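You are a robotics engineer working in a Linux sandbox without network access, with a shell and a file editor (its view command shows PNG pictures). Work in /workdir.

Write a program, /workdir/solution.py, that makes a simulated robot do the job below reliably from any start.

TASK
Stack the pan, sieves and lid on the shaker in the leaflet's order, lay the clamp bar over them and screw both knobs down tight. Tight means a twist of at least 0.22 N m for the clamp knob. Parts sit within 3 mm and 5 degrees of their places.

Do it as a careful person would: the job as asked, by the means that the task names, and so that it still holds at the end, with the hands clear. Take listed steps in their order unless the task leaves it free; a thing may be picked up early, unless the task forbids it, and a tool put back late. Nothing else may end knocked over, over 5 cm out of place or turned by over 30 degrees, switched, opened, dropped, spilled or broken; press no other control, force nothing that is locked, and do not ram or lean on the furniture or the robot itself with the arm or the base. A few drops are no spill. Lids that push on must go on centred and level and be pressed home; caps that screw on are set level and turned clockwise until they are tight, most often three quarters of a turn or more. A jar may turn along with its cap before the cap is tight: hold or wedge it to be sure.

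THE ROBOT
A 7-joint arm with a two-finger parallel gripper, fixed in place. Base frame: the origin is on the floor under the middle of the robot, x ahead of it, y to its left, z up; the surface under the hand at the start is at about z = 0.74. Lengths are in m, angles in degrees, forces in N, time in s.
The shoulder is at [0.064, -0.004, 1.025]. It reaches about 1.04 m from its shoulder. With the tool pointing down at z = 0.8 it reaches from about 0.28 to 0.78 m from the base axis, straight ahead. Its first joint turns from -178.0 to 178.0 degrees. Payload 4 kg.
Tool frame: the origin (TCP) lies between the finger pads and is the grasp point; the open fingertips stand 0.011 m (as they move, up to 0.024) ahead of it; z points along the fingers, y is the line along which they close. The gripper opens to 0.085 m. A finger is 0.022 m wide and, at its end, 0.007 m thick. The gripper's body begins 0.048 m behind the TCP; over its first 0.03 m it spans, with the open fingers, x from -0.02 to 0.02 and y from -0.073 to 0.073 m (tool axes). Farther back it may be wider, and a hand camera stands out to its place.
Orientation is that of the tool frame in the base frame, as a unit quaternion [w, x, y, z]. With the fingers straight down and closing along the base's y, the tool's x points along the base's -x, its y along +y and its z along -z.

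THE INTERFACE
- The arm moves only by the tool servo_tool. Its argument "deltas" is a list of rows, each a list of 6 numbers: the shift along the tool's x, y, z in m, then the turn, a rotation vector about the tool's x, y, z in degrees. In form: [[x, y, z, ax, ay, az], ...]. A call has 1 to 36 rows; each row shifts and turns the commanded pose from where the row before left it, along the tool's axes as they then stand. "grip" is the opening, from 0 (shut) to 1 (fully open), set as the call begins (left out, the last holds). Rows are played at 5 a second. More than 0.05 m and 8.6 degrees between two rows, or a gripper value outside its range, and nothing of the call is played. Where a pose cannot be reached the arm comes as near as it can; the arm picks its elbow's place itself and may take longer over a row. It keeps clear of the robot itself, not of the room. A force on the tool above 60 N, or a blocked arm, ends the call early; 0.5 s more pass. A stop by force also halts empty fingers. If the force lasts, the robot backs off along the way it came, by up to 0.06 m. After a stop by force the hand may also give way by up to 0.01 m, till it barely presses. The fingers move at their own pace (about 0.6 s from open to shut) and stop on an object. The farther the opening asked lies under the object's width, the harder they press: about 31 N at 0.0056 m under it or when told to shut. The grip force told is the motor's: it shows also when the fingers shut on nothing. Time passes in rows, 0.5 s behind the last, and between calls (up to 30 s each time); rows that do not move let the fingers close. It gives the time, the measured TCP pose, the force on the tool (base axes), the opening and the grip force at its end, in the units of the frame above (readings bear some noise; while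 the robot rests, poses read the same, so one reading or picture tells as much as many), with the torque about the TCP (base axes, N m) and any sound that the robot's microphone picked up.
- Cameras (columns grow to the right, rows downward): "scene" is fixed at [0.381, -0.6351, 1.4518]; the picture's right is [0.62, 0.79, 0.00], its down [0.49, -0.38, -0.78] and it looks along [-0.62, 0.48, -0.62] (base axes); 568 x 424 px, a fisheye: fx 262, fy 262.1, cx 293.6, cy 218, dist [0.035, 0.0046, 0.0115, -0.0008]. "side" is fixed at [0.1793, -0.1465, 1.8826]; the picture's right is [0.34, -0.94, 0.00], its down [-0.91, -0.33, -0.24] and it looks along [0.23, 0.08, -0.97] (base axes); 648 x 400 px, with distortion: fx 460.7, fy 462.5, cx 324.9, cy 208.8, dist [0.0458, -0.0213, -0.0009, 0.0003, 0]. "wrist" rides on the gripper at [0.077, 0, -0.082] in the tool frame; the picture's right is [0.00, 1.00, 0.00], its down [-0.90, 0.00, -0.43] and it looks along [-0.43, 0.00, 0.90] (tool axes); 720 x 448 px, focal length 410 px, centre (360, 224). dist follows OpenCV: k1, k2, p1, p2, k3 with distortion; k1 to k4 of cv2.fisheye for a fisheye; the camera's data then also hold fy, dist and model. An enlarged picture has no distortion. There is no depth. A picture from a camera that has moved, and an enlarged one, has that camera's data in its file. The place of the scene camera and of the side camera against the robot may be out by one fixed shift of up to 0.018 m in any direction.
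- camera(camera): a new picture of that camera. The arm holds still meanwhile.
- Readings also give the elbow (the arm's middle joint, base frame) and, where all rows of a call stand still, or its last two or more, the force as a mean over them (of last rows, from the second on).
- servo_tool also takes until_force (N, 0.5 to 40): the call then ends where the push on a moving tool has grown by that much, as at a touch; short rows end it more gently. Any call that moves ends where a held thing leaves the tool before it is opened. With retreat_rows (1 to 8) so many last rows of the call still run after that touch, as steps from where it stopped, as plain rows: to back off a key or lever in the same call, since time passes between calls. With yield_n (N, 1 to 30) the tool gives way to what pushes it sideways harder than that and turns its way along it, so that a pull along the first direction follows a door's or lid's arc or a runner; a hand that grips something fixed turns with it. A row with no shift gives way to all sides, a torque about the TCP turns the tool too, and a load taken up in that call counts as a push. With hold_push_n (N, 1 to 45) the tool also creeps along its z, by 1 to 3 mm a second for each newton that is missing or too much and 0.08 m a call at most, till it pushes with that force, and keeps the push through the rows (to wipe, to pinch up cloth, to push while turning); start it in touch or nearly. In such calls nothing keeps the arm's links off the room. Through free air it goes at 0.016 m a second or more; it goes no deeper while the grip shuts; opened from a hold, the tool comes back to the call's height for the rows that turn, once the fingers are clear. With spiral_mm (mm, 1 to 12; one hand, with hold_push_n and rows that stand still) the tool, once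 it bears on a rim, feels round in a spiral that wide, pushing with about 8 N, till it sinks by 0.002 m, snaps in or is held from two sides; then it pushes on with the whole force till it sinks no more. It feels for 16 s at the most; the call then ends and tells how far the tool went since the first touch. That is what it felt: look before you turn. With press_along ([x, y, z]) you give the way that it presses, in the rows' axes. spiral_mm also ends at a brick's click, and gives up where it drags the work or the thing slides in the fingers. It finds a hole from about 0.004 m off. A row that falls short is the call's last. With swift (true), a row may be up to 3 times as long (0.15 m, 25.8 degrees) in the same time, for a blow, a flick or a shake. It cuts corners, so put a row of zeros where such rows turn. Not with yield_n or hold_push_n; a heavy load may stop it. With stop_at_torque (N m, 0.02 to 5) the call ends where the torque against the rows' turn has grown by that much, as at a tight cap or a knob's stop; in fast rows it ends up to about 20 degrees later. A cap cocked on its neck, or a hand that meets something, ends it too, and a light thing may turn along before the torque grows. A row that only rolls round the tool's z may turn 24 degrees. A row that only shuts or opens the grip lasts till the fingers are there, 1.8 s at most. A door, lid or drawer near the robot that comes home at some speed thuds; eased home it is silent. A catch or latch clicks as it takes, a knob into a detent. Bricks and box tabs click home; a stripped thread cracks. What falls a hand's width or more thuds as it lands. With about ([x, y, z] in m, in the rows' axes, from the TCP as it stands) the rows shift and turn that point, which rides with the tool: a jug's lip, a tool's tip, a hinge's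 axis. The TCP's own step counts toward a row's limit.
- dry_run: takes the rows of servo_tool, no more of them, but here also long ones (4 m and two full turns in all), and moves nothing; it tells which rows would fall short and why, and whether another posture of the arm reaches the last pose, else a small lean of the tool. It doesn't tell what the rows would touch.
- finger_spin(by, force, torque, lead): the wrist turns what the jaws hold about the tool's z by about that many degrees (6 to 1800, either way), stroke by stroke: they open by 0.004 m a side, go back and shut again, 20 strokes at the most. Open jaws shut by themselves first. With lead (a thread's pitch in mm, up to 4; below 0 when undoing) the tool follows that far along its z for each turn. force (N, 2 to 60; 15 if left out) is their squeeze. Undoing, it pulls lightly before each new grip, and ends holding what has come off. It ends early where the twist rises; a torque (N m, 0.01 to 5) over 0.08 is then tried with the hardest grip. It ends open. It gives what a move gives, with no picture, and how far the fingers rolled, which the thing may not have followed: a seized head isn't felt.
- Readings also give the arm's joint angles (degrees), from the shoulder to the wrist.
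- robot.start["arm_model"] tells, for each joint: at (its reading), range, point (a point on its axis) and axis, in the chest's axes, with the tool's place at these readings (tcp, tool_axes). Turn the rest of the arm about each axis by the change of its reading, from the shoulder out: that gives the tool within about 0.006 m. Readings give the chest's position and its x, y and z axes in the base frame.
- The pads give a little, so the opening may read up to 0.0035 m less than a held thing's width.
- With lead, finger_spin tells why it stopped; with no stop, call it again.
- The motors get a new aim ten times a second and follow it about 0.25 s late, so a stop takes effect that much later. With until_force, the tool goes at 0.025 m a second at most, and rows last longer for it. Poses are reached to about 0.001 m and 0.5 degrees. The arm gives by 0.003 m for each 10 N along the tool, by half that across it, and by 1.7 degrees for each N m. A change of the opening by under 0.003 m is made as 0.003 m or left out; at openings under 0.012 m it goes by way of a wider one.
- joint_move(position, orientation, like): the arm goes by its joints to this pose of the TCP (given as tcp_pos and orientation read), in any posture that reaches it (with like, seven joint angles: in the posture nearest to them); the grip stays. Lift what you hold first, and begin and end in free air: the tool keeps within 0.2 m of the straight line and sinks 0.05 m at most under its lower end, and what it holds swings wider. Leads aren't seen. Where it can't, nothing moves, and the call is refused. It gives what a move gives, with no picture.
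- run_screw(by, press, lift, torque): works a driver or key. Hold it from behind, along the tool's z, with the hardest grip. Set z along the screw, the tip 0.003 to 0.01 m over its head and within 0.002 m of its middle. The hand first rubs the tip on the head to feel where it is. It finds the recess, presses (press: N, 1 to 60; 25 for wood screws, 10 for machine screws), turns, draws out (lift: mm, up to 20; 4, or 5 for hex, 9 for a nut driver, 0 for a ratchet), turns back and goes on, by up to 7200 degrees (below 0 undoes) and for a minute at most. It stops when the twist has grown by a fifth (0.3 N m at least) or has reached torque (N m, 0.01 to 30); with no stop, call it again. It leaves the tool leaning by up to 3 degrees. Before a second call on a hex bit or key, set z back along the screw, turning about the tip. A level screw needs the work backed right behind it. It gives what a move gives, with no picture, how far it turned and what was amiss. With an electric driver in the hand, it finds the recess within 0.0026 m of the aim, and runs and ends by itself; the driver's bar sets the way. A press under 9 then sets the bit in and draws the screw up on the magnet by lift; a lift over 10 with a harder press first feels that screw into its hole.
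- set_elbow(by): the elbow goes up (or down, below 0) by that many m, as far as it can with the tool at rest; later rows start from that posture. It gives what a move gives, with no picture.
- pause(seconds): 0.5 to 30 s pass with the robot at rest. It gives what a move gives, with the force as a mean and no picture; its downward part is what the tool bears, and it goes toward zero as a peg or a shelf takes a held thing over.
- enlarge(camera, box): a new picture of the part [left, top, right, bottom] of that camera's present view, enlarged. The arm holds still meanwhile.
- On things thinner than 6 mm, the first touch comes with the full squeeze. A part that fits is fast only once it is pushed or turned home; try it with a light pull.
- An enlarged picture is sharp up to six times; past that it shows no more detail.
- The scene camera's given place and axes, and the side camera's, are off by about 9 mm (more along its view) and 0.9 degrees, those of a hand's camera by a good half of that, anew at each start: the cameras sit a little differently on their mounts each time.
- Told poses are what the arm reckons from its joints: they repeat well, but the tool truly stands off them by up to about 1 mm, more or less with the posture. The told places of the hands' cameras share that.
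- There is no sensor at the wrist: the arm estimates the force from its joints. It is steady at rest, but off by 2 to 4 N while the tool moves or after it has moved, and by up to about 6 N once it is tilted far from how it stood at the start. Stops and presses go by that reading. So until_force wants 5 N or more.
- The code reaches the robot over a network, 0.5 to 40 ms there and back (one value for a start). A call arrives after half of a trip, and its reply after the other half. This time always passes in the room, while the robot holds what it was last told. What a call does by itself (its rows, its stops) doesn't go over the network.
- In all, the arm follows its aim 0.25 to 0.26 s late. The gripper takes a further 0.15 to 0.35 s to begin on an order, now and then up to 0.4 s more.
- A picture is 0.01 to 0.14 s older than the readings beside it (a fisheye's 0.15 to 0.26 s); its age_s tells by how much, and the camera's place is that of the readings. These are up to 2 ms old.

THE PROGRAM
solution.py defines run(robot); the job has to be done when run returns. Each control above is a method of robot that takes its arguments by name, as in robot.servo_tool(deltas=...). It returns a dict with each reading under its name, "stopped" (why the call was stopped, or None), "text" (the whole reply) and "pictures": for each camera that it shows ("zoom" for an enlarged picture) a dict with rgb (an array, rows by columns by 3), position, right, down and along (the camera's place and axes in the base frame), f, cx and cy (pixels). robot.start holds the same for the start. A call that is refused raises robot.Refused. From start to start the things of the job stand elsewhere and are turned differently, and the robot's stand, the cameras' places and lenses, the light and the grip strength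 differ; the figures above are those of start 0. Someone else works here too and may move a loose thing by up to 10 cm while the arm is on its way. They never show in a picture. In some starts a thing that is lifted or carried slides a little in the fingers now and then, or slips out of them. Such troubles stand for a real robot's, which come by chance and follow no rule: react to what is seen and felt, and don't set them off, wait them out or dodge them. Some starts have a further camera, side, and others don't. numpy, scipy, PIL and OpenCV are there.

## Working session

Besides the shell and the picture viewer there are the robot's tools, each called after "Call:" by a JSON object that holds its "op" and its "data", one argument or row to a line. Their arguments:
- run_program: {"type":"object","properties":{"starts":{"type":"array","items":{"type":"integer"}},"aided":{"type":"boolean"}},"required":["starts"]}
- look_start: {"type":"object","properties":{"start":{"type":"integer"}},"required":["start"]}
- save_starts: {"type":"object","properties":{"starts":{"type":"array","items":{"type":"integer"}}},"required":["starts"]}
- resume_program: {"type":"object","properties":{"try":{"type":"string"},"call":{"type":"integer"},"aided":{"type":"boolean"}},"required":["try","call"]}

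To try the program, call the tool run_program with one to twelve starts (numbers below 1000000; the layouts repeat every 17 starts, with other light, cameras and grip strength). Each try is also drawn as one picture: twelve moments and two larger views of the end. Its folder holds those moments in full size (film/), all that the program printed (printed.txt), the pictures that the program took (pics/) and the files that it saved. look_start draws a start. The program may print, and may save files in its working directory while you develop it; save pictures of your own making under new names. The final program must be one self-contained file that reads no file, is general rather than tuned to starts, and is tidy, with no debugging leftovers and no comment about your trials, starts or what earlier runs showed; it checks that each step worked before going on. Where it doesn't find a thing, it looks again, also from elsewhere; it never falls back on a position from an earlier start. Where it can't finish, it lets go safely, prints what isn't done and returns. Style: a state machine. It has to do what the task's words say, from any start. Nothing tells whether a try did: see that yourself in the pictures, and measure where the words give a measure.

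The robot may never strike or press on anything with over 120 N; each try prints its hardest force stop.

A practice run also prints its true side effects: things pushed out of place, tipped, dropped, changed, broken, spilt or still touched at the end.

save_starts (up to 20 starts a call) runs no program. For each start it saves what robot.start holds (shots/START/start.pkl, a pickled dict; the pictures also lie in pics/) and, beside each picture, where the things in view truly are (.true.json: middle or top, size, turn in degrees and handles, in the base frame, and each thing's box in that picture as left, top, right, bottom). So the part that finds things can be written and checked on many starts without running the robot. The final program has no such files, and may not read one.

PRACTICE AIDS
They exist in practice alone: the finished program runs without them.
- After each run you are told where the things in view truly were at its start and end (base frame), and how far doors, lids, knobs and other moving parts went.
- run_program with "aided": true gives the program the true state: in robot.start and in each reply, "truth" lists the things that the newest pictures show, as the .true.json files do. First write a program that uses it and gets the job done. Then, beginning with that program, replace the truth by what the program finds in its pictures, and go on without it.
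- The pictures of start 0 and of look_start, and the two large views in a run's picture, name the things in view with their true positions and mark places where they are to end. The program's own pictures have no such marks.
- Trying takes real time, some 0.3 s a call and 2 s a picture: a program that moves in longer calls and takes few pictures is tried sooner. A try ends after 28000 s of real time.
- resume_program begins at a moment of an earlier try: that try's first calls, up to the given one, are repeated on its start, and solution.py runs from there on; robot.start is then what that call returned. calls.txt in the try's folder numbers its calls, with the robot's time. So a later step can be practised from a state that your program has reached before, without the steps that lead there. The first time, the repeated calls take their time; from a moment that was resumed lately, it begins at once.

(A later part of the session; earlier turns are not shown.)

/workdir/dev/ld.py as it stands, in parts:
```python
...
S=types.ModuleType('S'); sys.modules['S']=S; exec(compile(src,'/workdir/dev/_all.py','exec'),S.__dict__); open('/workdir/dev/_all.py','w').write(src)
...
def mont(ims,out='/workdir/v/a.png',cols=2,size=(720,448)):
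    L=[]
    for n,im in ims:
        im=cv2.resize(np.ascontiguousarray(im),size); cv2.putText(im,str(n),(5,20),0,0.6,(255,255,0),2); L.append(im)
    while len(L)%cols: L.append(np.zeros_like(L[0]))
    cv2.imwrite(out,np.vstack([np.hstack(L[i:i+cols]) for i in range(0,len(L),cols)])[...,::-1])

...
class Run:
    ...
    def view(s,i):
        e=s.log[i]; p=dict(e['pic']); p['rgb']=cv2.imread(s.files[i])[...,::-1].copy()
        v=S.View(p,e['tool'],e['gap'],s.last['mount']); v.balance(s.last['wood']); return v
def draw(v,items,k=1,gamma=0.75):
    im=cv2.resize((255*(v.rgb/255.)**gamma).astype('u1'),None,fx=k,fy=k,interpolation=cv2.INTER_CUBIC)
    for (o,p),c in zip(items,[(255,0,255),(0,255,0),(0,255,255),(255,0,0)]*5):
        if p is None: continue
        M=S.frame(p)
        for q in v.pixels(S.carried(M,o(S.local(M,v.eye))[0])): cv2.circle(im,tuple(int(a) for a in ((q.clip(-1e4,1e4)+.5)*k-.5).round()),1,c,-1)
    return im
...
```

```bash
cd /workdir; cat src/f_job.py
```

```text
# ---------------------------------------------------------------- the job

SURVEY = np.array([(0.42, 0.28, 1.16, 0, 12, 0), (0.60, 0.30, 1.17, 0, 32, 0), (0.62, -0.03, 1.17, 0, 32, 0),
                   (0.58, -0.36, 1.17, 0, 32, 0), (0.42, -0.38, 1.16, 0, 12, 0), (0.44, -0.05, 1.16, 0, 12, 0)])
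PITCH = SIEVE_HIGH - SIEVE_FOOT
KNOB_SINKS = 0.0065         # how far a knob slips over its rod before the thread begins
SPINS, TORQUE = 8, 0.4      # runs of two turns that a knob may take, and the twist that ends one
PRIED = 0.0009              # a knob's lobes force the shut pads so far apart only at twice the twist that is asked
STRAYS = 0.13               # how far a part may be from where it was last seen, unless it has fallen
NEARBY = np.array([[-0.22], [0.22]])
TRIES = 15


@dataclass(eq=False)
class Part:
    name: str
    kind: Kind
    colour: np.ndarray
    seat: np.ndarray            # where it is set down on the shaker
    entry: float                # how far above the seat it first meets something
    pose: np.ndarray = None     # where it was last seen
    missed: bool = False        # it may no longer be there
    spins: int = 0
    tight: bool = False
    placed: bool = False
    setbacks: int = 0

    def is_over_seat(self):
        return np.linalg.norm(self.pose[:2] - self.seat[:2]) < 0.5 * self.kind.radius and tilt_of(self.pose) < 30


class State(Enum):
    SURVEY = auto()
    READ = auto()
    CHOOSE = auto()
    SEARCH = auto()
    LOCATE = auto()
    PICK = auto()
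    CARRY = auto()
    SEAT = auto()
    SCREW = auto()
    TIGHTEN = auto()
    VERIFY = auto()
    RECOVER = auto()
    PUT_BACK = auto()
    FINISH = auto()
    GIVE_UP = auto()
    END = auto()


class Job:
    """The state machine. Each state is the method of its name, which returns the next state."""

    def __init__(self, robot):
        self.arm = Arm(robot)
        self.mount, self.bench, self.wood = np.zeros(6), BENCH_ABOUT, None
        self.top = self.shaker = self.leaflet = None
        self.part = self.grip = self.hold = None    # the part in work, the way to grip it, its frame in the tool's
        self.parts, self.views, self.trouble, self.surveys = [], [], '', 0

    def run(self):
        state = State.SURVEY
        while state is not State.END:
            state = self.step(state)

    def step(self, state):
        try:
            return getattr(self, state.name.lower())()
        except (Setback, self.arm.robot.Refused, ValueError, RuntimeError, cv2.error) as setback:
            self.trouble = str(setback)
            return State.END if state in (State.FINISH, State.GIVE_UP) else State.RECOVER

    # ------------------------------------------------------------ what is where

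    def solids(self, parts):
        standing = [carried(frame(part.pose), part.kind.solid) for part in parts if part.pose is not None]
        return [*shaker_solids(self.shaker), leaflet_solid(self.leaflet), *standing]

    def room(self, without=None):
        return Room(self.solids(part for part in self.parts if part is not without), self.bench)

    def seat_room(self):
        return Room([*rod_solids(self.shaker), leaflet_solid(self.leaflet)], self.bench)

    def look(self):
        view = self.arm.view(self.mount)
        view.balance(self.wood)
        return view

    def adjust(self, views):
        calibration = calibrate(views, self.mount, self.bench)
        if calibration is None:
            raise Setback('the camera cannot be calibrated')
        self.mount, self.bench = calibration

    def update(self, views, area=WORK_AREA, within=np.inf):
        """Looks for the loose parts, the one in work at most so far from its last place. Returns the shares of those seen."""
        loose = [part for part in self.parts if not part.placed]
        fixed = self.solids(part for part in self.parts if part.placed)
        found = find_parts(views, [view.clear_of(fixed) for view in views], area, self.bench)
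        costs = np.full((len(loose), len(found)), 100.0)
        for row, part in enumerate(loose):
            for column, sighting in enumerate(found):
                moved = 0.05 if part.pose is None else np.linalg.norm(sighting.pose[:2] - part.pose[:2])
                sure = len(views) > 1 or moved < 0.01 or sighting.share > 0.6
                if sure and sighting.doubts.get(part.name, np.inf) < 1.0 and moved < (within if part is self.part else STRAYS):
                    costs[row, column] = sighting.doubts[part.name] + min(moved, 0.15) * 5 - sighting.share
        seen = {}
        for row, column in zip(*linear_sum_assignment(costs)):
            if costs[row, column] < 100:
                loose[row].pose, loose[row].missed = found[column].pose, False
                seen[loose[row]] = found[column].share
        return seen

    def spot_from(self, poses, area):
        """Looks from these poses for the part, upright or not. Returns whether it is seen."""
        part, views = self.part, []
        for pose in poses:
            if self.route(pose):
                self.travel(pose)
                views.append(self.look())
        if len(views) < 2:
            raise Setback('there is no clear way')
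        upright = self.update(views, area).get(part, 0.0)
        if upright > 0.68:
            return True
        levels = {self.bench + PLATE, min(part.seat[2], self.bench + COLLAR_TOP + BAR_HIGH)}
        known = self.solids(other for other in self.parts if other is not part)
        pose, share = find_fallen(views, part.kind, part.colour, known, self.top, area, sorted(levels))
        fallen = share > max(upright + 0.04, 0.58)
        if fallen:
            part.pose, part.missed = pose, False
            if tilt_of(pose) < 4 and pose[2] < self.bench + 0.004:
                self.assume_standing()
        return fallen or upright > 0

    def spot_from_around(self):
        place, twist = self.part.pose, 20 * (self.part.setbacks % 3 - 1)
        radius, bearing = polar(place)[:2]
        outward = frame([*place[:2], self.bench, bearing, 100 * max(radius - 0.48, 0), 0])
        aims = [pose_of(outward @ frame([0, 0, 0, heading + twist, -10, 0])) for heading in (-100, 0, 100)]
        poses = [lifted(backed(aim, 0.3), place[2] + 0.14) for aim in aims]
        return self.spot_from(poses, place[:2] + NEARBY)

    def resting_place(self):
        """Where the part belongs in the end: a knob is screwed down from its seat to the bar."""
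        if self.part.kind is KNOB:
            return np.r_[self.part.seat[:2], self.bench + COLLAR_TOP + BAR_HIGH, self.part.seat[3:]]
        return self.part.seat

    def see_at(self, pose):
        """Measures how the part lies near this pose. Returns whether it is seen there."""
        on_rod = self.part.kind is KNOB and self.part.is_over_seat()
        pose, share = fit_on_rod(self.look(), self.resting_place()) if on_rod else fit_near([self.look()], self.part.kind, pose)
        if share > 0.5:
            self.part.pose = pose
        return share > 0.5

    # ------------------------------------------------------------ the hand

    def holds(self):
        return self.hold is not None and self.arm.gap > 0.4 * self.grip.width

    def held_pose(self):
        return pose_of(self.arm.tool @ self.hold)

    def tool_at(self, pose, above):
        """The tool's pose that brings the held part so far above a pose."""
        return raised(pose_of(frame(pose) @ np.linalg.inv(self.hold)), above)

    def inspect_hold(self):
        """Measures how the part lies in the fingers."""
        if not self.holds():
            raise Setback(f'the {self.part.name} has left the fingers')
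        view = self.look()
        pose, share = fit_held(view, self.part.kind, self.hold)
        if share < 0.5:
            raise Setback(f'the {self.part.name} is not seen in the fingers')
        self.hold = np.linalg.inv(view.tool) @ frame(pose)

    def choose_grip(self):
        """The best grip that the hand can get to: one to seat the part with, or else one across it."""
        part, now, room = self.part, self.arm.pose, self.room(self.part)
        seat_room = self.seat_room()
        direct = grips_to_seat(seat_room if part.is_over_seat() else room, seat_room, part.kind, part.pose, part.seat, now)
        grips = chain(islice(direct, 12), islice(grips_across(room, part.kind, part.pose, now), 24))
        return next((grip for grip in grips if self.route(backed(grip.pose, APPROACH))), None)

    def release(self):
        """Lets go and eases off, so that the opening fingers drag nothing along."""
        self.part.pose, self.hold = self.held_pose(), None
        self.arm.set_gap(self.grip.opening, rise=0.001)

    def centre_on_knob(self, heading):
        """Sets the open hand upright round the knob on its rod."""
        self.arm.slide(grip_pose(KNOB, np.r_[self.part.seat[:2], self.part.pose[2], heading, 0, 0], 0, 1, 0, 0), 0.003)

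    def assume_standing(self):
        """Expects a part that has left the fingers to stand on the bench under them."""
        middle = carried(frame(self.part.pose), self.part.kind.waist * UP)
        self.part.pose = np.r_[middle[:2], self.bench, self.part.pose[3], 0, 0]

    def route(self, goal):
        cloud = hand_cloud(round(self.arm.gap, 3))
        if self.hold is None:
            return plan_route(self.room(), cloud, self.arm.pose, goal)
        load = carried(self.hold, skin(self.part.kind.solid))
        return plan_low_route(self.room(self.part), np.r_[cloud, load], self.arm.pose, goal)

    def travel(self, goal):
        way = self.route(goal)
        if way is None:
            raise Setback('there is no clear way')
        for pose in way:
            if not self.arm.is_at(pose, 0.004):
                self.arm.swing(pose)

    def withdraw(self):
        """Rises above everything and straightens the arm."""
        _, bearing, _, twist, _, _ = polar(self.arm.pose)
        above = unpolar(np.array([EASY_REACH, bearing, HIGH, twist, 0, 0]))
        for pose in (self.parts and self.route(above)) or [lifted(self.arm.pose, HIGH), above]:
            if self.arm.pose[2] < HIGH - 0.03:
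                self.arm.follow(sweep(self.arm.pose, pose, 0.04, 7.5, eased=True))
        if self.arm.pose[2] < HIGH - 0.05:
            raise Setback('the arm cannot rise')
        self.arm.straighten()

    # ------------------------------------------------------------ states

    def survey(self):
        """Looks over the bench, calibrates the camera and finds the shaker and the leaflet."""
        self.surveys += 1
        self.arm.set_gap(FULL_GAP)
        views = [self.arm.view(self.mount)]
        self.withdraw()
        for pose in SURVEY + np.array([-0.04, 0.05, 0.02, 8, 3, 0]) * (self.surveys - 1):
            self.arm.swing(pose)
            views.append(self.arm.view(self.mount))
        self.wood = wood_hue(views)
        for view in views:
            view.balance(self.wood)
        self.adjust(views)
        shaker, self.leaflet = find_shaker(views, self.bench), find_leaflet(views, self.bench)
        if shaker is None or self.leaflet is None:
            raise Setback('the shaker or the leaflet is not found')
        for heading in (-90, 0, 90):
            self.arm.swing(np.r_[shaker[:2], self.bench + 0.34, polar(shaker)[1] + heading, 8, 0])
            views.append(self.look())
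        self.adjust(views)
        close = views[-3:]
        self.shaker, share = fit_outline(close, [view.clear_of() for view in close], shaker_outline,
                                         np.r_[shaker[:2], self.bench, shaker[3:]], [0.002, 0.002, 0, 1, 0, 0], 8)
        if share < 0.4:
            raise Setback('the shaker is not seen clearly')
        self.leaflet[2], self.views, self.top = self.bench, views, find_top(views, self.bench)
        return State.READ

    def read(self):
        """Reads the order from the leaflet and lists the parts with their seats."""
        for back, aside in ((0.18, 0.0), (0.25, 0.1), (0.15, -0.1)):
            x, y, _ = carried(frame(self.leaflet), [-back, aside, 0])
            self.travel(lifted(np.array([x, y, self.bench + 0.42, self.leaflet[3], 48, 0]), 0))
            colours = read_order(self.look(), self.leaflet)
            if colours:
                break
        else:
            raise Setback('the leaflet cannot be read')

        def seat(height, along=0.0):
            return np.r_[carried(frame(self.shaker), [along, 0, height]), self.shaker[3:]]

        stack = [('pan', PAN, GREY), *((f'{colour} sieve', SIEVE, SIEVES[colour]) for colour in colours), ('lid', LID, GREY)]
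        self.parts = [Part(*part, seat(PLATE + level * PITCH), SIEVE_FOOT) for level, part in enumerate(stack)]
        self.parts.append(Part('bar', BAR, TEAL, seat(COLLAR_TOP), ROD_TOP - COLLAR_TOP))
        self.parts += [Part('knob', KNOB, GREY, seat(ROD_TOP - KNOB_SINKS, side * ROD_SPAN), KNOB_SINKS) for side in (-1, 1)]
        self.update(self.views)
        return State.CHOOSE

    def choose(self):
        """Takes up the first part that is not yet in its place."""
        self.part = next((part for part in self.parts if not part.placed), None)
        if self.part is None:
            return State.FINISH
        if self.arm.is_twisted():
            self.withdraw()
        return State.SEARCH if self.part.pose is None or self.part.missed else State.LOCATE

    def search(self):
        """Looks for the part from three sides of its last place, and then all over the bench."""
        part = self.part
        self.arm.set_gap(FULL_GAP)
        if part.pose is None or not self.spot_from_around():
            poses = SURVEY + np.array([-0.02, 0.03, 0, 6, 2, 0]) * (part.setbacks % 3)
            if not (self.spot_from(poses, WORK_AREA) and self.spot_from_around()):
                part.pose = None
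                raise Setback(f'the {part.name} is not found')
        return State.LOCATE

    def locate(self):
        """Hovers over the part and looks where it and its neighbours now are."""
        part, arm, steady = self.part, self.arm, False
        for _ in range(4):
            before, self.grip = part.pose, self.choose_grip()
            part.missed = self.grip is None
            if part.missed:
                raise Setback(f'there is no way to grip the {part.name}')
            if abs(arm.gap - self.grip.opening) > 0.002:
                arm.set_gap(self.grip.opening)
            hover = backed(self.grip.pose, APPROACH)
            if not (steady and arm.is_at(hover, 0.025)):
                self.travel(hover)
            if steady:
                return State.PICK
            if tilt_of(before) < 3 and before[2] < self.bench + 0.004:
                part.missed = part not in self.update([self.look()], before[:2] + NEARBY, STRAYS)
            else:
                part.missed = not self.see_at(before)
            if part.missed:
                raise Setback(f'the {part.name} is no longer there')
            steady = np.linalg.norm(part.pose[:2] - before[:2]) < 0.015
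        raise Setback(f'the {part.name} does not stay in its place')

    def pick(self):
        """Grips the part and lifts it; a knob that is on its rod already stays there."""
        part, arm, grip = self.part, self.arm, self.grip
        arm.slide(backed(grip.pose, 0.04))
        part.missed = arm.touch(grip.pose, 0.005, 10)
        if part.missed:
            raise Setback(f'the fingers met something on their way to the {part.name}')
        hold = hold_of(arm.pose, part.pose)
        arm.set_gap(0.0)
        if abs(arm.gap - grip.width) > 0.0025 + 0.1 * grip.width:
            raise Setback(f'the {part.name} is not gripped')
        self.hold = hold
        if part.kind is KNOB and part.is_over_seat():
            return State.SEAT
        arm.slide(raised(grip.pose, 0.008 + (part.entry if part.is_over_seat() else SIEVE_FOOT)), 0.005)
        arm.slide(backed(grip.pose, APPROACH))
        return State.PUT_BACK if grip.across else State.CARRY

    def carry(self):
        """Brings the part over its seat and lines it up by what the camera shows of it."""
        part = self.part
        self.inspect_hold()
        seat = plan_seating(self.seat_room(), part.kind, self.hold, part.seat)[1]
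        if seat is None:
            raise Setback(f'there is no room to set the {part.name} down')
        part.seat = seat
        self.travel(self.tool_at(seat, part.entry + 0.02))
        for _ in range(3):
            before = self.tool_at(seat, 0)
            self.inspect_hold()
            self.arm.slide(self.tool_at(seat, part.entry + 0.005), 0.005)
            if np.abs((self.tool_at(seat, 0) - before) / [1, 1, 1, 1e3, 1e3, 1e3]).max() < 0.002:
                break
        self.arm.slide(self.tool_at(seat, part.entry + 0.003), 0.002)
        return State.SEAT

    def seat(self):
        """Lowers the part until it bears on its seat, and lets go only if it has sunk all the way."""
        part, arm = self.part, self.arm

        def is_high():
            return self.holds() and self.held_pose()[2] - part.seat[2] > 0.0035

        if is_high():
            arm.touch(raised(arm.pose, part.seat[2] - 0.003 - self.held_pose()[2]), 0.0015, 6)
        if is_high():
            self.inspect_hold()
        if is_high() and part.kind in (BAR, KNOB):
            arm.feel_down()
        if is_high():
            arm.slide(self.tool_at(self.held_pose(), part.entry + 0.01), 0.005)
            raise Setback(f'the {part.name} does not sink into its seat')
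        if not self.holds():
            raise Setback(f'the {part.name} has left the fingers')
        self.release()
        part.spins, part.tight = 0, False
        return State.SCREW if part.kind is KNOB else State.VERIFY

    def screw(self):
        """Runs the knob down its rod until the twist rises."""
        part, arm = self.part, self.arm
        self.centre_on_knob(arm.pose[3])
        while part.spins < SPINS:
            part.spins += 1
            if arm.spin(720, TORQUE):
                return State.TIGHTEN
        raise Setback('the knob does not come to a stop')

    def tighten(self):
        """Turns the knob on by its flats until it pries the pads apart: the arm's sense of twist is too coarse."""
        part, arm = self.part, self.arm
        if not self.see_at(self.resting_place()):
            raise Setback('the knob is not seen on its rod')
        arm.roll(arm.reply['joint angles'][6] - 30)
        self.centre_on_knob(arm.pose[3] + wrap(part.pose[3] - arm.pose[3], KNOB.period))
        arm.set_gap(0.0)
        least = arm.gap
        for _ in range(30):
            arm.roll(3.0)
            least = min(least, arm.gap)
            part.tight = abs(least - KNOB.width) < PRIED < arm.gap - least
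            if part.tight:
                break
        arm.set_gap(KNOB.opening)
        return State.VERIFY if part.tight else State.SCREW

    def verify(self):
        """Rises from the part and checks that it sits in its place."""
        part, place = self.part, self.resting_place()
        self.arm.slide(raised(self.arm.pose, max(self.tool_height(place) + 0.06 - self.arm.pose[2], 0)))
        part.missed = not self.see_at(place)
        if part.missed:
            raise Setback(f'the {part.name} is not seen in its place')
        off = np.linalg.norm([*(part.pose[:2] - place[:2]), max(part.pose[2] - place[2], 0)])
        if off > (0.0035 if part.kind is KNOB else 0.0025) or tilt_of(part.pose) > 3:
            raise Setback(f'the {part.name} sits askew or high')
        if part.kind is KNOB and not part.tight:
            raise Setback('the knob is not tight')
        part.placed = True
        return State.CHOOSE

    def tool_height(self, pose):
        return grip_pose(self.part.kind, pose, 0, 1, 0, 0)[2]

    def recover(self):
        """Decides how to go on after a setback, and frees the empty hand."""
        part, arm = self.part, self.arm
        if part is None:
            return State.SURVEY if self.surveys < 3 else State.GIVE_UP
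        part.setbacks += 1
        if part.setbacks > TRIES + 2:
            return State.GIVE_UP
        if self.holds():
            arm.set_gap(0.0)    # the fingers may still be closing on nothing
        if self.holds():
            return State.CARRY if part.setbacks % 3 and part.setbacks < TRIES and not self.grip.across else State.PUT_BACK
        if self.hold is not None:
            self.release()
            if part.is_over_seat():
                return State.VERIFY
            self.assume_standing()
            part.missed = True
        if self.grip is not None and np.linalg.norm(arm.pose[:3] - self.grip.pose[:3]) < 0.6 * APPROACH:
            arm.set_gap(self.grip.opening)
            arm.slide(backed(self.grip.pose, APPROACH))
        elif part.kind is KNOB and np.linalg.norm(arm.pose[:2] - part.seat[:2]) < 0.02:
            arm.set_gap(part.kind.opening)
            if arm.pose[2] < self.tool_height(part.seat) + 0.03:
                return State.VERIFY
        return State.CHOOSE if part.setbacks < TRIES else State.GIVE_UP

    def put_back(self):
        """Sets the held part down on a free spot of the bench, as upright as may be, to be gripped anew."""
        part, arm = self.part, self.arm
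        places = places_to_set_down(self.room(part), self.top, part.kind, self.hold, self.grip, arm.pose)
        place = next((place for place in islice(places, 60) if self.route(raised(place, 0.04))), None)
        if place is None:
            raise Setback(f'there is no free spot for the {part.name}')
        self.travel(raised(place, 0.04))
        arm.touch(raised(place, -0.01), 0.003, 6)
        self.release()
        arm.slide(backed(arm.pose, APPROACH))
        part.missed = tilt_of(part.pose) > 20
        if not part.missed:
            self.assume_standing()
        part.setbacks += 1
        return State.CHOOSE if part.setbacks < TRIES else State.GIVE_UP

    def finish(self):
        self.withdraw()
        return State.END

    def give_up(self):
        """Tells what is left, sets down what is held and takes the hand away."""
        print('Not done:', ', '.join(part.name for part in self.parts if not part.placed) or 'everything', '-', self.trouble)
        if self.holds():
            self.arm.touch(raised(self.arm.pose, self.bench - 0.01 - self.held_pose()[2]), 0.005, 6)
            self.release()
            self.arm.slide(backed(self.arm.pose, APPROACH))
        return State.FINISH


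def run(robot):
    Job(robot).run()
```

```bash
cd /workdir; cat runs/032_start140/out.txt | head -120; cat dev/foot.py; cat dev/ld.py
```

```text
SURVEY 
   #1 servo 5 {'grip': 1.0} t2 [ 435.6 -113.3 1096.5  180.    -0.     0. ] g85.1 [-0.2 -0.1  0.1] [   4   11   27   86   -5   84 -158]  
   #2 pic 0
   #3 servo 5  t3 [ 435.7 -112.8 1150.2  180.    -0.     0. ] g85.1 [ 0.9  0.  -2.3] [   4   11   27   76   -5   94 -158]  
   #4 joint 0  t12 [ 404.7 -103.1 1150.2  -17.    -0.1    0.2] g85.1 [ 0.9  0.3 -0.7] [-12   6   6  81  -1  93   1]  
   #5 servo 20  t16 [ 418.2  279.8 1158.9    0.1   11.9   -0.1] g85.1 [ 1.5 -0.8 -0.4] [ 28  14 -21  72  14  87 -48]  
   #6 pic 1
   #7 servo 10  t19 [ 599.6  300.6 1169.9    0.6   31.9   -0.3] g85.1 [-0.3 -0.3  0.2] [ 30  24 -16  62  29  71 -46]  
   #8 pic 2
   #9 servo 16  t23 [ 619.1  -30.2 1169.9   -0.2   32.2    0.2] g85.1 [-0.2 -0.4  0.1] [-17  12 -16  80   2  57   1]  
   #10 pic 3
   #11 servo 16  t26 [ 578.4 -360.3 1169.3   -0.2   32.2    0.2] g85.1 [ 1.1 -1.  -0.1] [-53  28 -14  56 -15  72  43]  
   #12 pic 4
   #13 servo 9  t29 [ 420.4 -379.4 1161.    -0.1   11.7   -0.3] g85.1 [ 0.6 -1.9  0.9] [-56  24  -9  56  -5  92  48]  
   #14 pic 5
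   #15 servo 18  t33 [ 439.   -50.2 1160.7   -0.1   11.9    0.2] g85.1 [ 0.9 -0.9 -0.5] [-28   1 -19  86  -2  81   9]  
   #16 pic 6
   #17 servo 25  t44 [ 490.8  -99.9 1079.9 -102.8    8.2    0.2] g85.1 [ 1.8  0.3 -0.3] [ -15   19  -11   79   12   84 -100]  
   #18 pic 7
   #19 servo 21  t48 [ 488.9 -100.3 1079.6  -13.3    8.2    0.3] g85.1 [ 0.3  0.5 -1.3] [-34  14 -27  87   7  73  -6]  
   #20 pic 8
   #21 servo 21  t53 [ 488.8 -100.2 1079.6   76.9    7.9    0. ] g85.1 [ 0.  -0.4 -1.2] [-48  24 -45  78   9  84  81]  
   #22 pic 9
  cpu 9
  mount [ 4.1  2.8 -8.1] [ 0.5  0.2 -0. ] 0.7393746261981221 [ 489.4 -100.2  739.4   90.    -0.     0. ] [740.  220.  739.4   3.    0.    0. ]
READ 
   #23 servo 26  t62 [ 561.   210.4 1159.5    2.9   47.9   -0. ] g85.1 [ 0.1 -1.2  2.7] [ 11   6 -28  99  44  42 -59]  
   #24 pic 10
  found knob[ 605.8 -166.9   15.8]s0.82d0.00 white sieve[369.1 130.3   0. ]s0.80d0.10 knob[348.7  -9.8  26.5]s0.80d0.00 yellow sieve[ 415. -493.    0.]s0.77d0.17 blue sieve[ 540.7 -405.2    0. ]s0.77d0.15 lid[ 373.5 -369.1    0. ]s0.76d0.00 bar[ 741.5 -140.5   41.7]s0.75d0.00 orange sieve[536.6 249.6   0. ]s0.75d0.20 green sieve[646.4 204.3   0. ]s0.71d0.02 red sieve[ 562.1 -264.9    0. ]s0.69d0.10 purple sieve[383.9 315.8   0. ]s0.67d0.12 pan[585.9  73.4   0. ]s0.61d0.07
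  cpu 14
CHOOSE 
LOCATE pan
   #25 servo 5 {'grip': 0.23529411764705882} t79 [ 561.   210.4 1159.7    2.9   47.9   -0. ] g20.4 [ 0.  -1.3  2.7] [ 11   6 -28  99  44  42 -59]  
   #26 servo 16  t83 [597.4 114.3 854.6   7.7  -9.8   0.2] g20.4 [1.4 0.4 0.5] [ -1  53 -27  66  20  76 -17]  
   #27 pic 11
  found pan[585.8  73.    0. ]s0.78d0.11 green sieve[646.2 204.4   0. ]s0.76d0.39 orange sieve[536.4 249.9   0. ]s0.75d0.46
PICK pan
   #28 servo 5  t86 [589.6 112.2 816.8   8.2 -10.   -0.2] g20.4 [1.2 0.5 0.8] [ -1  54 -26  70  21  71 -18]  
   #29 servo 10 {'until_force': 10} t88 [583.8 111.9 777.7   7.8 -10.6   0.2] g20.4 [ 1.3 -1.   0.7] [ -2  57 -27  72  23  66 -20]  
   #30 servo 5 {'grip': 0.0} t90 [583.9 111.9 777.9   7.8 -10.6   0.2] g4.5 [ 1.1 -1.5  1.2] [ -2  57 -27  72  23  66 -19]  
   #31 servo 5  t92 [583.8 111.3 792.    7.8  -9.9  -0. ] g4.5 [ 0.3 -2.  -2.1] [ -2  56 -27  73  22  67 -19]  
   #32 servo 7  t93 [596.6 113.1 856.3   7.8  -9.9  -0. ] g4.5 [-0.6 -0.8 -1.8] [ -1  52 -27  66  20  76 -17]  
CARRY pan
   #33 pic 12
  held pan [  3.7 -38.9 -37.9  -8.   10.5   1.4] -> [  2.8 -38.6 -37.7  -8.2   9.8   1.2] 0.84
   #34 servo 10  t96 [ 596.4  113.  1039.     7.8   -9.9   -0. ] g4.5 [ 0.1 -0.5 -2.6] [  2  46 -29  44  18 103 -14]  
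   #35 servo 16  t100 [ 524.5  -82.7 1039.8  -57.4   -9.9    0.3] g2.8 [ 1.7 -1.   0.2] [-25  29 -18  71   1  87 -48]  
   SOUND heard: thud
   #36 servo 10  t102 [524.2 -82.5 907.1 -57.8  -9.9   0.4] g0.0 [ 0.9 -0.3 -0.2] [-25  36 -17  86   3  66 -48]  stopped in row 6: the held thing left the tool; the commanded pose is now the measured one
  !! stopped in row 6: the held thing left the tool; the commanded pose is now the measured one
RECOVER pan
   #37 servo 5 {'grip': 0.23529411764705882} t103 [524.1 -82.8 908.1 -57.8  -9.9   0.4] g19.9 [ 0.1 -0.3 -0.4] [-25  36 -17  86   3  66 -48]  
VERIFY pan
   #38 servo 3  t104 [524.1 -82.8 908.1 -57.8  -9.9   0.4] g19.9 [ 0.1 -0.3 -0.4] [-25  36 -17  86   3  66 -48]  
   #39 pic 13
  seated pan [ 7.  -4.1 -1.5  0.  -0.   4.5] 0.51
  !! the pan sits askew or high
  verify err pan [ 7.  -4.1 -1.5  0.  -0.   4.5]
RECOVER pan
CHOOSE pan
LOCATE pan
   #40 servo 5  t108 [524.6 -82.9 979.6 -57.8  -9.9   0.4] g19.9 [ 0.3  0.1 -0.9] [-25  32 -17  79   1  77 -48]  
   #41 servo 28  t114 [ 529.5 -111.3  979.6   61.3   -6.5   -2.7] g19.9 [-1.7 -0.4  1.4] [-35  33 -43  84  30  74  49]  
   #42 servo 5  t116 [ 529.7 -111.3  912.2   61.1   -6.1   -2.9] g19.9 [ 0.8 -1.5 -0.1] [-34  37 -40  91  33  64  45]  
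   #43 pic 14
  seated pan [-0.   9.3  0.4  0.1 -1.  -1.4] 0.53
PICK pan
   #44 servo 6  t118 [ 528.4 -116.4  872.1   47.5   -6.9   -0.2] g19.9 [ 0.7 -0.4  0.2] [-32  42 -36  89  32  64  33]  
   #45 servo 11 {'until_force': 10} t121 [ 525.3 -120.   831.8   47.5   -6.9   -0.2] g19.9 [0.1 0.2 0.4] [-31  44 -34  92  34  58  31]  
   #46 servo 5 {'grip': 0.0} t122 [ 525.3 -120.   831.8   47.5   -6.9   -0.2] g0.0 [0.1 0.4 0.3] [-31  44 -34  92  34  58  31]  
  !! the pan is not gripped
RECOVER pan
   #47 servo 5 {'grip': 0.23529411764705882} t124 [ 525.4 -120.   831.8   47.5   -6.9   -0.2] g19.9 [0.1 0.3 0.4] [-31  44 -34  92  34  58  31]  
   #48 servo 8  t126 [ 531.3 -112.6  911.7   48.    -7.    -0.4] g19.9 [ 0.3 -2.4 -2. ] [-31  38 -37  86  29  69  36]  
CHOOSE pan
LOCATE pan
   #49 servo 5  t129 [ 530.8 -113.   979.2   48.    -6.8   -0.4] g19.9 [ 1.2 -0.5 -0.6] [-33  35 -40  79  27  79  39]  
   #50 servo 5  t130 [ 531.  -113.2  912.    47.6   -6.4   -0.1] g19.9 [ 0.1 -1.7  0.2] [-32  39 -37  86  29  69  36]  
   #51 pic 15
  seated pan [ 1.1 -1.6 -0.8 -0.   0.7 -0.6] 0.53
PICK pan
   #52 servo 5  t133 [ 530.3 -117.1  870.9   47.5   -7.7   -0.9] g19.9 [ 1.3 -0.2  0.8] [-30  41 -35  89  32  64  33]  
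   #53 servo 10 {'until_force': 10} t135 [ 526.9 -120.9  831.5   47.5   -7.7   -0.9] g19.9 [ 1.  -0.8 -0.4] [-30  44 -34  92  35  58  30]  
   #54 servo 5 {'grip': 0.0} t137 [ 526.9 -120.9  831.5   47.5   -7.7   -0.9] g0.0 [ 1.  -0.7 -0.3] [-30  44 -34  92  35  58  30]  
  !! the pan is not gripped
RECOVER pan
   #55 servo 5 {'grip': 0.23529411764705882} t139 [ 526.9 -120.9  831.5   47.5   -7.7   -0.9] g19.9 [ 0.9 -0.9 -0.3] [-30  44 -34  92  35  58  30]  
   #56 servo 8  t141 [ 532.8 -112.8  911.    47.5   -7.2   -0.4] g19.9 [ 1.2 -1.2 -0.8] [-31  39 -37  86  30  69  35]  
CHOOSE pan
LOCATE pan
   #57 servo 5  t143 [ 533.  -112.5  979.6   47.5   -7.2   -0.4] g19.9 [ 0.9 -1.  -1.2] [-31  35 -38  79  26  79  39]  
   #58 servo 5  t145 [ 532.9 -113.1  910.4   47.4   -7.6   -0.9] g19.9 [ 1.7 -0.3  1.4] [-31  39 -37  86  31  69  34]  
   #59 pic 16
  seated pan [-0.8 -0.3 -0.9  0.  -0.4 -0.6] 0.58
PICK pan
   #60 servo 5  t147 [ 529.6 -118.1  870.    47.5   -7.8   -0.1] g19.9 [ 0.8  1.4 -0.3] [-31  42 -35  89  32  64  33]  
   #61 servo 11 {'until_force': 10} t150 [ 526.2 -120.4  830.7   47.4   -8.4   -0.2] g19.9 [ 0.1 -0.6  2. ] [-30  45 -33  91  34  60  31]  
   #62 servo 5 {'grip': 0.0} t152 [ 526.2 -120.5  830.8   47.4   -8.4   -0.2] g0.0 [ 0.1 -0.5  1.9] [-30  45 -33  91  34  60  31]  
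  !! the pan is not gripped
RECOVER pan
   #63 servo 5 {'grip': 0.23529411764705882} t154 [ 526.2 -120.4  830.7   47.4   -8.4   -0.2] g19.9 [ 0.  -0.5  2. ] [-30  45 -33  91  34  60  31]  
   #64 servo 8  t156 [ 533.4 -114.2  909.4   47.4   -7.8   -0.2] g19.9 [ 0.8 -0.5 -0.2] [-31  40 -37  85  30  70  35]  
CHOOSE pan
LOCATE pan
   #65 servo 5  t158 [ 534.2 -114.3  979.3   47.4   -7.8    0. ] g19.9 [ 0.6 -0.2 -0.2] [-31  36 -38  78  27  80  39]  
   #66 servo 5  t159 [ 533.3 -113.5  909.3   47.4   -7.8    0. ] g19.9 [ 0.  -1.7  0.3] [-31  40 -37  85  30  70  35]  
   #67 pic 17
  seated pan [ 0.6  0.2 -0.4 -0.   1.   0.1] 0.58
PICK pan
   #68 servo 5  t162 [ 529.9 -115.9  870.6   47.2   -8.6   -1.3] g19.9 [ 0.5 -0.6  1.6] [-30  42 -35  89  33  64  32]  
   #69 servo 11 {'until_force': 10} t165 [ 525.8 -120.9  829.6   47.6   -8.3   -0.9] g19.9 [ 0.8  0.5 -0.4] [-30  44 -33  92  35  59  30]  
   #70 servo 5 {'grip': 0.0} t167 [ 525.9 -120.9  829.7   47.6   -8.3   -0.9] g0.0 [ 0.7  0.4 -0.3] [-30  44 -33  92  35  59  30]  
  !! the pan is not gripped
RECOVER pan
   #71 servo 5 {'grip': 0.23529411764705882} t169 [ 525.9 -120.9  829.7   47.6   -8.3   -0.9] g19.9 [ 0.9  0.3 -0.4] [-30  44 -33  92  35  59  30]  
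   #72 servo 8  t171 [ 533.5 -111.4  910.4   47.6   -8.3   -0.9] g19.9 [ 0.1 -0.3 -1.4] [-30  39 -36  85  31  70  34]  
CHOOSE pan
LOCATE pan
   #73 servo 5  t174 [ 533.1 -111.2  979.5   47.2   -8.2   -1.2] g19.9 [ 1.9 -0.5  1. ] [-30  35 -38  79  27  79  38]  
   #74 servo 5  t176 [ 532.9 -111.6  909.9   47.7   -8.3   -1. ] g19.9 [ 1.6 -0.5 -0.5] [-30  39 -37  86  31  70  34]  


# ======== development only
import pickle as _pk, traceback as _tb, time as _tm, base64 as _b64
np.set_printoptions(suppress=True, precision=1, linewidth=250)
_L = open('out.txt', 'w', buffering=1); _LOG = []; _J = {}; _SNAPS = {}; _RESUME = None; _EXPERIMENT = None; _HOOK = None
def _say(*a): print(*a, file=_L)
def _f(p): return None if p is None else np.r_[np.array(p[:3]) * 1000, p[3:]]
def _d(p, q): return np.r_[(p[:3] - q[:3]) * 1000, wrap(p[3:] - q[3:])]
class _Spy:
    def __init__(s, r): s.r = r; s.start = r.start; s.Refused = r.Refused; s.n = 0; s.truth = None
    def __getattr__(s, name):
        def call(**kw):
            s.n += 1
            try: rep = getattr(s.r, name)(**kw)
            except s.r.Refused as e: _say('   REFUSED', name, e); print('REFUSED', name, str(e)[:100]); raise
            if rep.get('truth'): s.truth = rep['truth']
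            for line in rep['text'].split('\n'):
                if any(w in line.lower() for w in ('sound', 'heard', 'crack', 'thud', 'click')): _say('   SOUND', line[:150]); print(f'#{s.n}', line[:80])
            if name in ('camera', 'enlarge'):
                j = _J['j']; p = dict(list(rep['pictures'].values())[0]); p['rgb'] = None
                _LOG.append(dict(call=s.n, state=_J.get('s'), part=j.part.name if j.part else None, pic=p, tool=j.arm.tool, gap=j.arm.gap, mount=j.mount.copy(), bench=j.bench, wood=j.wood,
                                 hold=j.hold, truth=rep.get('truth'), shaker=j.shaker, leaflet=j.leaflet, parts=[(q.name, None if q.pose is None else q.pose.copy(), q.seat.copy(), q.placed) for q in j.parts]))
                _say(f'   #{s.n} pic {len(_LOG) - 1}')
            else:
                w, *xyz = rep['orientation']; T = np.eye(4); T[:3, :3] = Rotation.from_quat([*xyz, w]).as_matrix() @ TOOL_DOWN; T[:3, 3] = rep['tcp_pos']
                _say(f'   #{s.n}', name[:5], len(kw.get('deltas', [])), {k: v for k, v in kw.items() if k in ('grip', 'until_force', 'spiral_mm', 'by')} or '', f"t{rep['t']:.0f}", _f(pose_of(T)),
                     f"g{rep['finger_gap'] * 1000:.1f}", np.array(rep['contact_force']), *([f"T{rep['torque'][2]:.2f} F{rep['grip_force']}"] if _J.get('s') == 'TIGHTEN' else []), np.round(rep['joint angles']).astype(int), rep.get('fingers rolled', ''), (rep['stopped'] or '')[:190])
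                if 'spiral_mm' in kw: _say('   spiral', rep['text'][:400].replace('\n', ' | '))
            return rep
        return call
_step, _fit, _find = Job.step, fit_outline, find_parts
_KINDS = dict(SIEVE=SIEVE, PAN=PAN, LID=LID, BAR=BAR, KNOB=KNOB)
def _snap(j, state):
    d = {k: v for k, v in j.__dict__.items() if k not in ('arm', 'views', 'parts', 'part')}
    parts = [{**p.__dict__, 'kind': next(n for n, k in _KINDS.items() if k is p.kind)} for p in j.parts]
    d['grip'] = j.grip and j.grip.__dict__
    return _pk.dumps((state.name, d, parts, j.parts.index(j.part) if j.part else None))
def _traced(fn):
    def call(self):
        try: return fn(self)
        except (ValueError, RuntimeError, cv2.error): _tb.print_exc(); _say(_tb.format_exc()); raise
    return call
for _s in State:
    if _s is not State.END: setattr(Job, _s.name.lower(), _traced(getattr(Job, _s.name.lower())))
def _st(self, state):
    _J['s'] = state.name; _say(state.name, self.part.name if self.part else ''); _SNAPS.setdefault(self.arm.robot.n, _snap(self, state)); t0 = _tm.process_time()
    nxt = (_HOOK and _HOOK(self, state)) or _step(self, state)
    if _tm.process_time() - t0 > 8: _say('  cpu', round(_tm.process_time() - t0))
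    if nxt is State.RECOVER:
        why = 'slip z%.0f' % ((self.arm.pose[2] - self.bench) * 1000) if 'left the tool' in self.trouble else self.trouble[:70]
        _say('  !!', self.trouble); print(f'#{self.arm.robot.n}', state.name, self.part and self.part.name, '-', why)
    if state is State.SURVEY: _say('  mount', self.mount[:3] * 1000, np.degrees(self.mount[3:]), self.bench, _f(self.shaker), _f(self.leaflet))
    if state is State.SEAT and self.part.pose is not None: _say('  seat err', self.part.name, _d(self.part.pose, self.part.seat))
    if state is State.VERIFY and self.part.pose is not None: _say('  verify err', self.part.name, _d(self.part.pose, self.resting_place()))
    return nxt
Job.step = _st
_fh, _fs, _fr = fit_held, fit_near, fit_on_rod
def fit_held(view, kind, hold, *a):
    p, s = _fh(view, kind, hold, *a); _say('  held', _J['j'].part.name, _f(pose_of(hold)), '->', _f(pose_of(np.linalg.inv(view.tool) @ frame(p))), round(s, 2)); return p, s
def fit_on_rod(view, pose):
    p, s = _fr(view, pose); _say('  seated knob', _d(p, pose), round(s, 2)); return p, s
def fit_near(view, kind, pose, *a):
    p, s = _fs(view, kind, pose, *a); _say('  seated', _J['j'].part.name, _d(p, pose), round(s, 2)); return p, s
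def find_parts(*a):
    F = _find(*a); _say('  found', *[f"{min(f.doubts, key=f.doubts.get, default='?')}{_f(f.pose)[[0, 1, 3]]}s{f.share:.2f}d{min(f.doubts.values(), default=9):.2f}" for f in F]); return F
_ff = find_fallen
def find_fallen(views, kind, *a):
    p, s = _ff(views, kind, *a); T = [(t['centre'], t['tilt']) for t in _J['j'].arm.robot.truth or [] if _J['j'].part.name in t['name']]
    _say('  fallen', p is not None and (carried(frame(p), kind.solid[:, 2].max() / 2 * UP) * 1000, round(tilt_of(p))), round(s, 2), 'truth', T); return p, s
def run(robot):
    j = _J['j'] = Job(_Spy(robot))
    try:
        if _RESUME:
            j.arm.robot.n = _RESUME[0]; name, d, parts, at = _pk.loads(_b64.b64decode(_RESUME[1])); j.__dict__.update(d); j.grip = j.grip and Grip(**j.grip)
            j.parts = [Part(**{k: v for k, v in {**p, 'kind': _KINDS[p['kind']]}.items() if k in Part.__dataclass_fields__}) for p in parts]; j.part = None if at is None else j.parts[at]; state = State[name]
            if _EXPERIMENT: state = _EXPERIMENT(j, state) or State.END
            while state is not State.END: state = j.step(state)
        else: j.run()
    except Exception: _tb.print_exc(); _say(_tb.format_exc())
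    _pk.dump(_LOG, open('log.pkl', 'wb')); _pk.dump(_SNAPS, open('snaps.pkl', 'wb'))
import sys,glob,pickle,types,numpy as np,cv2,time
np.set_printoptions(suppress=True,precision=4,linewidth=200)
src=''.join(open(f).read() for f in sorted(glob.glob('/workdir/src/*.py')))
S=types.ModuleType('S'); sys.modules['S']=S; exec(compile(src,'/workdir/dev/_all.py','exec'),S.__dict__); open('/workdir/dev/_all.py','w').write(src)
def toolof(r):
    q=r['orientation']; T=np.eye(4); T[:3,:3]=S.Rotation.from_quat([q[1],q[2],q[3],q[0]]).as_matrix()@S.TOOL_DOWN; T[:3,3]=r['tcp_pos']; return T
def mkview(p,r,mount=np.zeros(6)):
    return S.View(p,toolof(r),r['finger_gap'],mount)
def survey(path):
    log=pickle.load(open(path,'rb'))
    V={l[0]:mkview(l[1],l[2]) for l in log}
    h=S.wood_hue(list(V.values()))
    for v in V.values(): v.balance(h)
    T={}
    for l in log:
        for t in l[3] or []: T[(t['name'],tuple(t['centre']))]=t
    return V,h,list(T.values())
SURV=['/workdir/runs/006_start2/log.pkl']+sorted(glob.glob('/workdir/runs/010_*/log.pkl'))
def mont(ims,out='/workdir/v/a.png',cols=2,size=(720,448)):
    L=[]
    for n,im in ims:
        im=cv2.resize(np.ascontiguousarray(im),size); cv2.putText(im,str(n),(5,20),0,0.6,(255,255,0),2); L.append(im)
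    while len(L)%cols: L.append(np.zeros_like(L[0]))
    cv2.imwrite(out,np.vstack([np.hstack(L[i:i+cols]) for i in range(0,len(L),cols)])[...,::-1])

def calibrated(path):
    V,h,T=survey(path); m,z=pickle.load(open('/workdir/dev/M2.pkl','rb'))[path]
    for v in V.values(): v.remount(m)
    return V,z,T
class Run:
    def __init__(s,name):
        s.dir=glob.glob(f'/workdir/runs/{name}')[0]; s.log=pickle.load(open(s.dir+'/log.pkl','rb'))
        s.files=[f for f in sorted(glob.glob(s.dir+'/pics/*_wrist.png')+glob.glob(s.dir+'/pics/*_zoom.png'),key=lambda f:int(f.split('/')[-1].split('_')[0])) if '/000_' not in f]
        s.files=s.files[-len(s.log):]; s.last=s.log[-1]
    def view(s,i):
        e=s.log[i]; p=dict(e['pic']); p['rgb']=cv2.imread(s.files[i])[...,::-1].copy()
        v=S.View(p,e['tool'],e['gap'],s.last['mount']); v.balance(s.last['wood']); return v
def draw(v,items,k=1,gamma=0.75):
    im=cv2.resize((255*(v.rgb/255.)**gamma).astype('u1'),None,fx=k,fy=k,interpolation=cv2.INTER_CUBIC)
    for (o,p),c in zip(items,[(255,0,255),(0,255,0),(0,255,255),(255,0,0)]*5):
        if p is None: continue
        M=S.frame(p)
        for q in v.pixels(S.carried(M,o(S.local(M,v.eye))[0])): cv2.circle(im,tuple(int(a) for a in ((q.clip(-1e4,1e4)+.5)*k-.5).round()),1,c,-1)
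    return im
def f(p): return np.r_[np.array(p[:3])*1000,p[3:]].round(1)
```

```bash
cd /workdir; for d in runs/032_*; do echo $d; grep -i TIGHTEN $d/out.txt | head -6; done; ls runs/032_start140 runs/032_start140/pics | head -80
```

```text
runs/032_start135
TIGHTEN knob
TIGHTEN knob
runs/032_start136
TIGHTEN knob
TIGHTEN knob
runs/032_start137
TIGHTEN knob
TIGHTEN knob
runs/032_start138
TIGHTEN knob
TIGHTEN knob
runs/032_start139
TIGHTEN knob
TIGHTEN knob
runs/032_start140
TIGHTEN knob
TIGHTEN knob
runs/032_start141
TIGHTEN knob
TIGHTEN knob
runs/032_start142
TIGHTEN knob
TIGHTEN knob
runs/032_start143
TIGHTEN knob
TIGHTEN knob
runs/032_start144
TIGHTEN knob
TIGHTEN knob
runs/032_start140:
calls.txt
film
film.png
log.pkl
out.txt
pics
printed.txt
snaps.pkl
solution.py

runs/032_start140/pics:
000_scene.json
000_scene.png
000_side.json
000_side.png
000_wrist.json
000_wrist.png
002_wrist.json
002_wrist.png
007_wrist.json
007_wrist.png
010_wrist.json
010_wrist.png
012_wrist.json
012_wrist.png
015_wrist.json
015_wrist.png
017_wrist.json
017_wrist.png
020_wrist.json
020_wrist.png
023_wrist.json
023_wrist.png
025_wrist.json
025_wrist.png
028_wrist.json
028_wrist.png
031_wrist.json
031_wrist.png
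035_wrist.json
035_wrist.png
043_wrist.json
043_wrist.png
050_wrist.json
050_wrist.png
056_wrist.json
056_wrist.png
066_wrist.json
066_wrist.png
076_wrist.json
076_wrist.png
085_wrist.json
085_wrist.png
095_wrist.json
095_wrist.png
105_wrist.json
105_wrist.png
114_wrist.json
114_wrist.png
127_wrist.json
127_wrist.png
140_wrist.json
140_wrist.png
147_wrist.json
147_wrist.png
154_wrist.json
154_wrist.png
164_wrist.json
164_wrist.png
176_wrist.json
176_wrist.png
179_wrist.json
179_wrist.png
181_wrist.json
181_wrist.png
186_wrist.json
186_wrist.png
192_wrist.json
192_wrist.png
```

```bash
cd /workdir; sed -n 120,260p runs/032_start140/out.txt | grep -v '#.* servo'; for d in runs/032_*; do echo $d $(grep -o ' F[0-9.]*' $d/out.txt | tr -d 'F' | sort -n | tail -1); done; cd dev; cat > t70.py <<'E'
from ld import *
R=Run('032_start140')
ims=[]
for i in (13,14,15,18,22,24,25,26):
    e=R.log[i]; v=R.view(i); nxt=R.log[i+1]
    T=[t for t in e['truth'] or [] if 'pan' in t['name']]
    print(i,e['call'],e['state'],T)
    ims.append((i,draw(v,[(S.pan_outline,nxt['parts'][0][1])])))
mont(ims)
E
python3 t70.py
```

```text
   #75 pic 18
  seated pan [-0.8 -0.3 -0.5  0.  -0.9 -0.4] 0.53
PICK pan
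  !! the pan is not gripped
RECOVER pan
CHOOSE pan
LOCATE pan
   #83 pic 19
  seated pan [ 1.3  0.4  1.2 -0.   0.3  1.7] 0.6
PICK pan
  !! the pan is not gripped
RECOVER pan
CHOOSE pan
LOCATE pan
   #91 pic 20
  seated pan [-0.7 -0.2 -0.  -0.1  1.4 -1.2] 0.53
PICK pan
  !! the pan is not gripped
RECOVER pan
CHOOSE pan
LOCATE pan
   #102 pic 21
  seated pan [-1.1 -5.7 -5.2 -0.   0.5  1.5] 0.52
PICK pan
  !! the pan is not gripped
RECOVER pan
CHOOSE pan
LOCATE pan
   #114 pic 22
  seated pan [-3.6  1.6 -7.   0.  -0.5 -2. ] 0.6
PICK pan
  !! the pan is not gripped
RECOVER pan
CHOOSE pan
LOCATE pan
   #120 pic 23
  seated pan [ 0.2 -0.3 -0.1  0.  -0.6 -1.5] 0.58
PICK pan
  !! the pan is not gripped
RECOVER pan
CHOOSE pan
LOCATE pan
   #126 pic 24
  seated pan [ 0.1  0.3 -0.1  0.  -0.2 -0. ] 0.59
PICK pan
  !! the pan is not gripped
RECOVER pan
CHOOSE pan
LOCATE pan
   #135 pic 25
  seated pan [-3.6  1.5 -9.4 -0.   1.1  2.1] 0.67
PICK pan
  !! the fingers met something on their way to the pan
RECOVER pan
CHOOSE pan
SEARCH pan
   #146 pic 26
   #148 pic 27
   #150 pic 28
  found knob[ 605.5 -166.9   15. ]s0.86d0.00 knob[349.   -9.6  26. ]s0.83d0.00 red sieve[ 561.9 -264.6    0. ]s0.73d0.03 pan[615.3  13.7   0. ]s0.68d0.03 white sieve[375.  111.9   0. ]s0.54d0.76
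LOCATE pan
   #154 pic 29
  found green sieve[646.1 204.6   0. ]s0.86d0.54 pan[614.9  13.7   0. ]s0.76d0.16 white sieve[556.  232.3   0. ]s0.54d1.11
PICK pan
CARRY pan
   #160 pic 30
  held pan [  3.1 -38.  -36.9  -1.3   9.9   0.2] -> [  3.  -38.4 -36.   -1.2   9.2  -0.5] 0.83
runs/032_start135 29.3
runs/032_start136 42.3
runs/032_start137 40.5
runs/032_start138 32.1
runs/032_start139 42.5
runs/032_start140 23.3
runs/032_start141 26.3
runs/032_start142 43.3
runs/032_start143 43.2
runs/032_start144 28.4
13 39 VERIFY [{'name': 'catch pan', 'centre': [0.616, 0.014, 0.752], 'size': [0.081, 0.081, 0.025], 'yaw': -138.0, 'tilt': 0, 'foot_top_z': [0.74, 0.765]}]
14 43 LOCATE [{'name': 'catch pan', 'centre': [0.616, 0.014, 0.752], 'size': [0.081, 0.081, 0.025], 'yaw': -138.0, 'tilt': 0, 'foot_top_z': [0.74, 0.765]}]
15 51 LOCATE [{'name': 'catch pan', 'centre': [0.616, 0.014, 0.752], 'size': [0.081, 0.081, 0.025], 'yaw': -138.0, 'tilt': 0, 'foot_top_z': [0.74, 0.765]}]
18 75 LOCATE [{'name': 'catch pan', 'centre': [0.616, 0.014, 0.752], 'size': [0.081, 0.081, 0.025], 'yaw': -138.0, 'tilt': 0, 'foot_top_z': [0.74, 0.765]}]
22 114 LOCATE [{'name': 'catch pan', 'centre': [0.616, 0.014, 0.752], 'size': [0.081, 0.081, 0.025], 'yaw': -138.0, 'tilt': 0, 'foot_top_z': [0.74, 0.765]}]
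24 126 LOCATE [{'name': 'catch pan', 'centre': [0.616, 0.014, 0.752], 'size': [0.081, 0.081, 0.025], 'yaw': -138.0, 'tilt': 0, 'foot_top_z': [0.74, 0.765]}]
25 135 LOCATE [{'name': 'catch pan', 'centre': [0.616, 0.014, 0.752], 'size': [0.081, 0.081, 0.025], 'yaw': -138.0, 'tilt': 0, 'foot_top_z': [0.74, 0.765]}]
26 146 SEARCH [{'name': 'catch pan', 'centre': [0.616, 0.014, 0.752], 'size': [0.081, 0.081, 0.025], 'yaw': -138.0, 'tilt': 0, 'foot_top_z': [0.74, 0.765]}]
```

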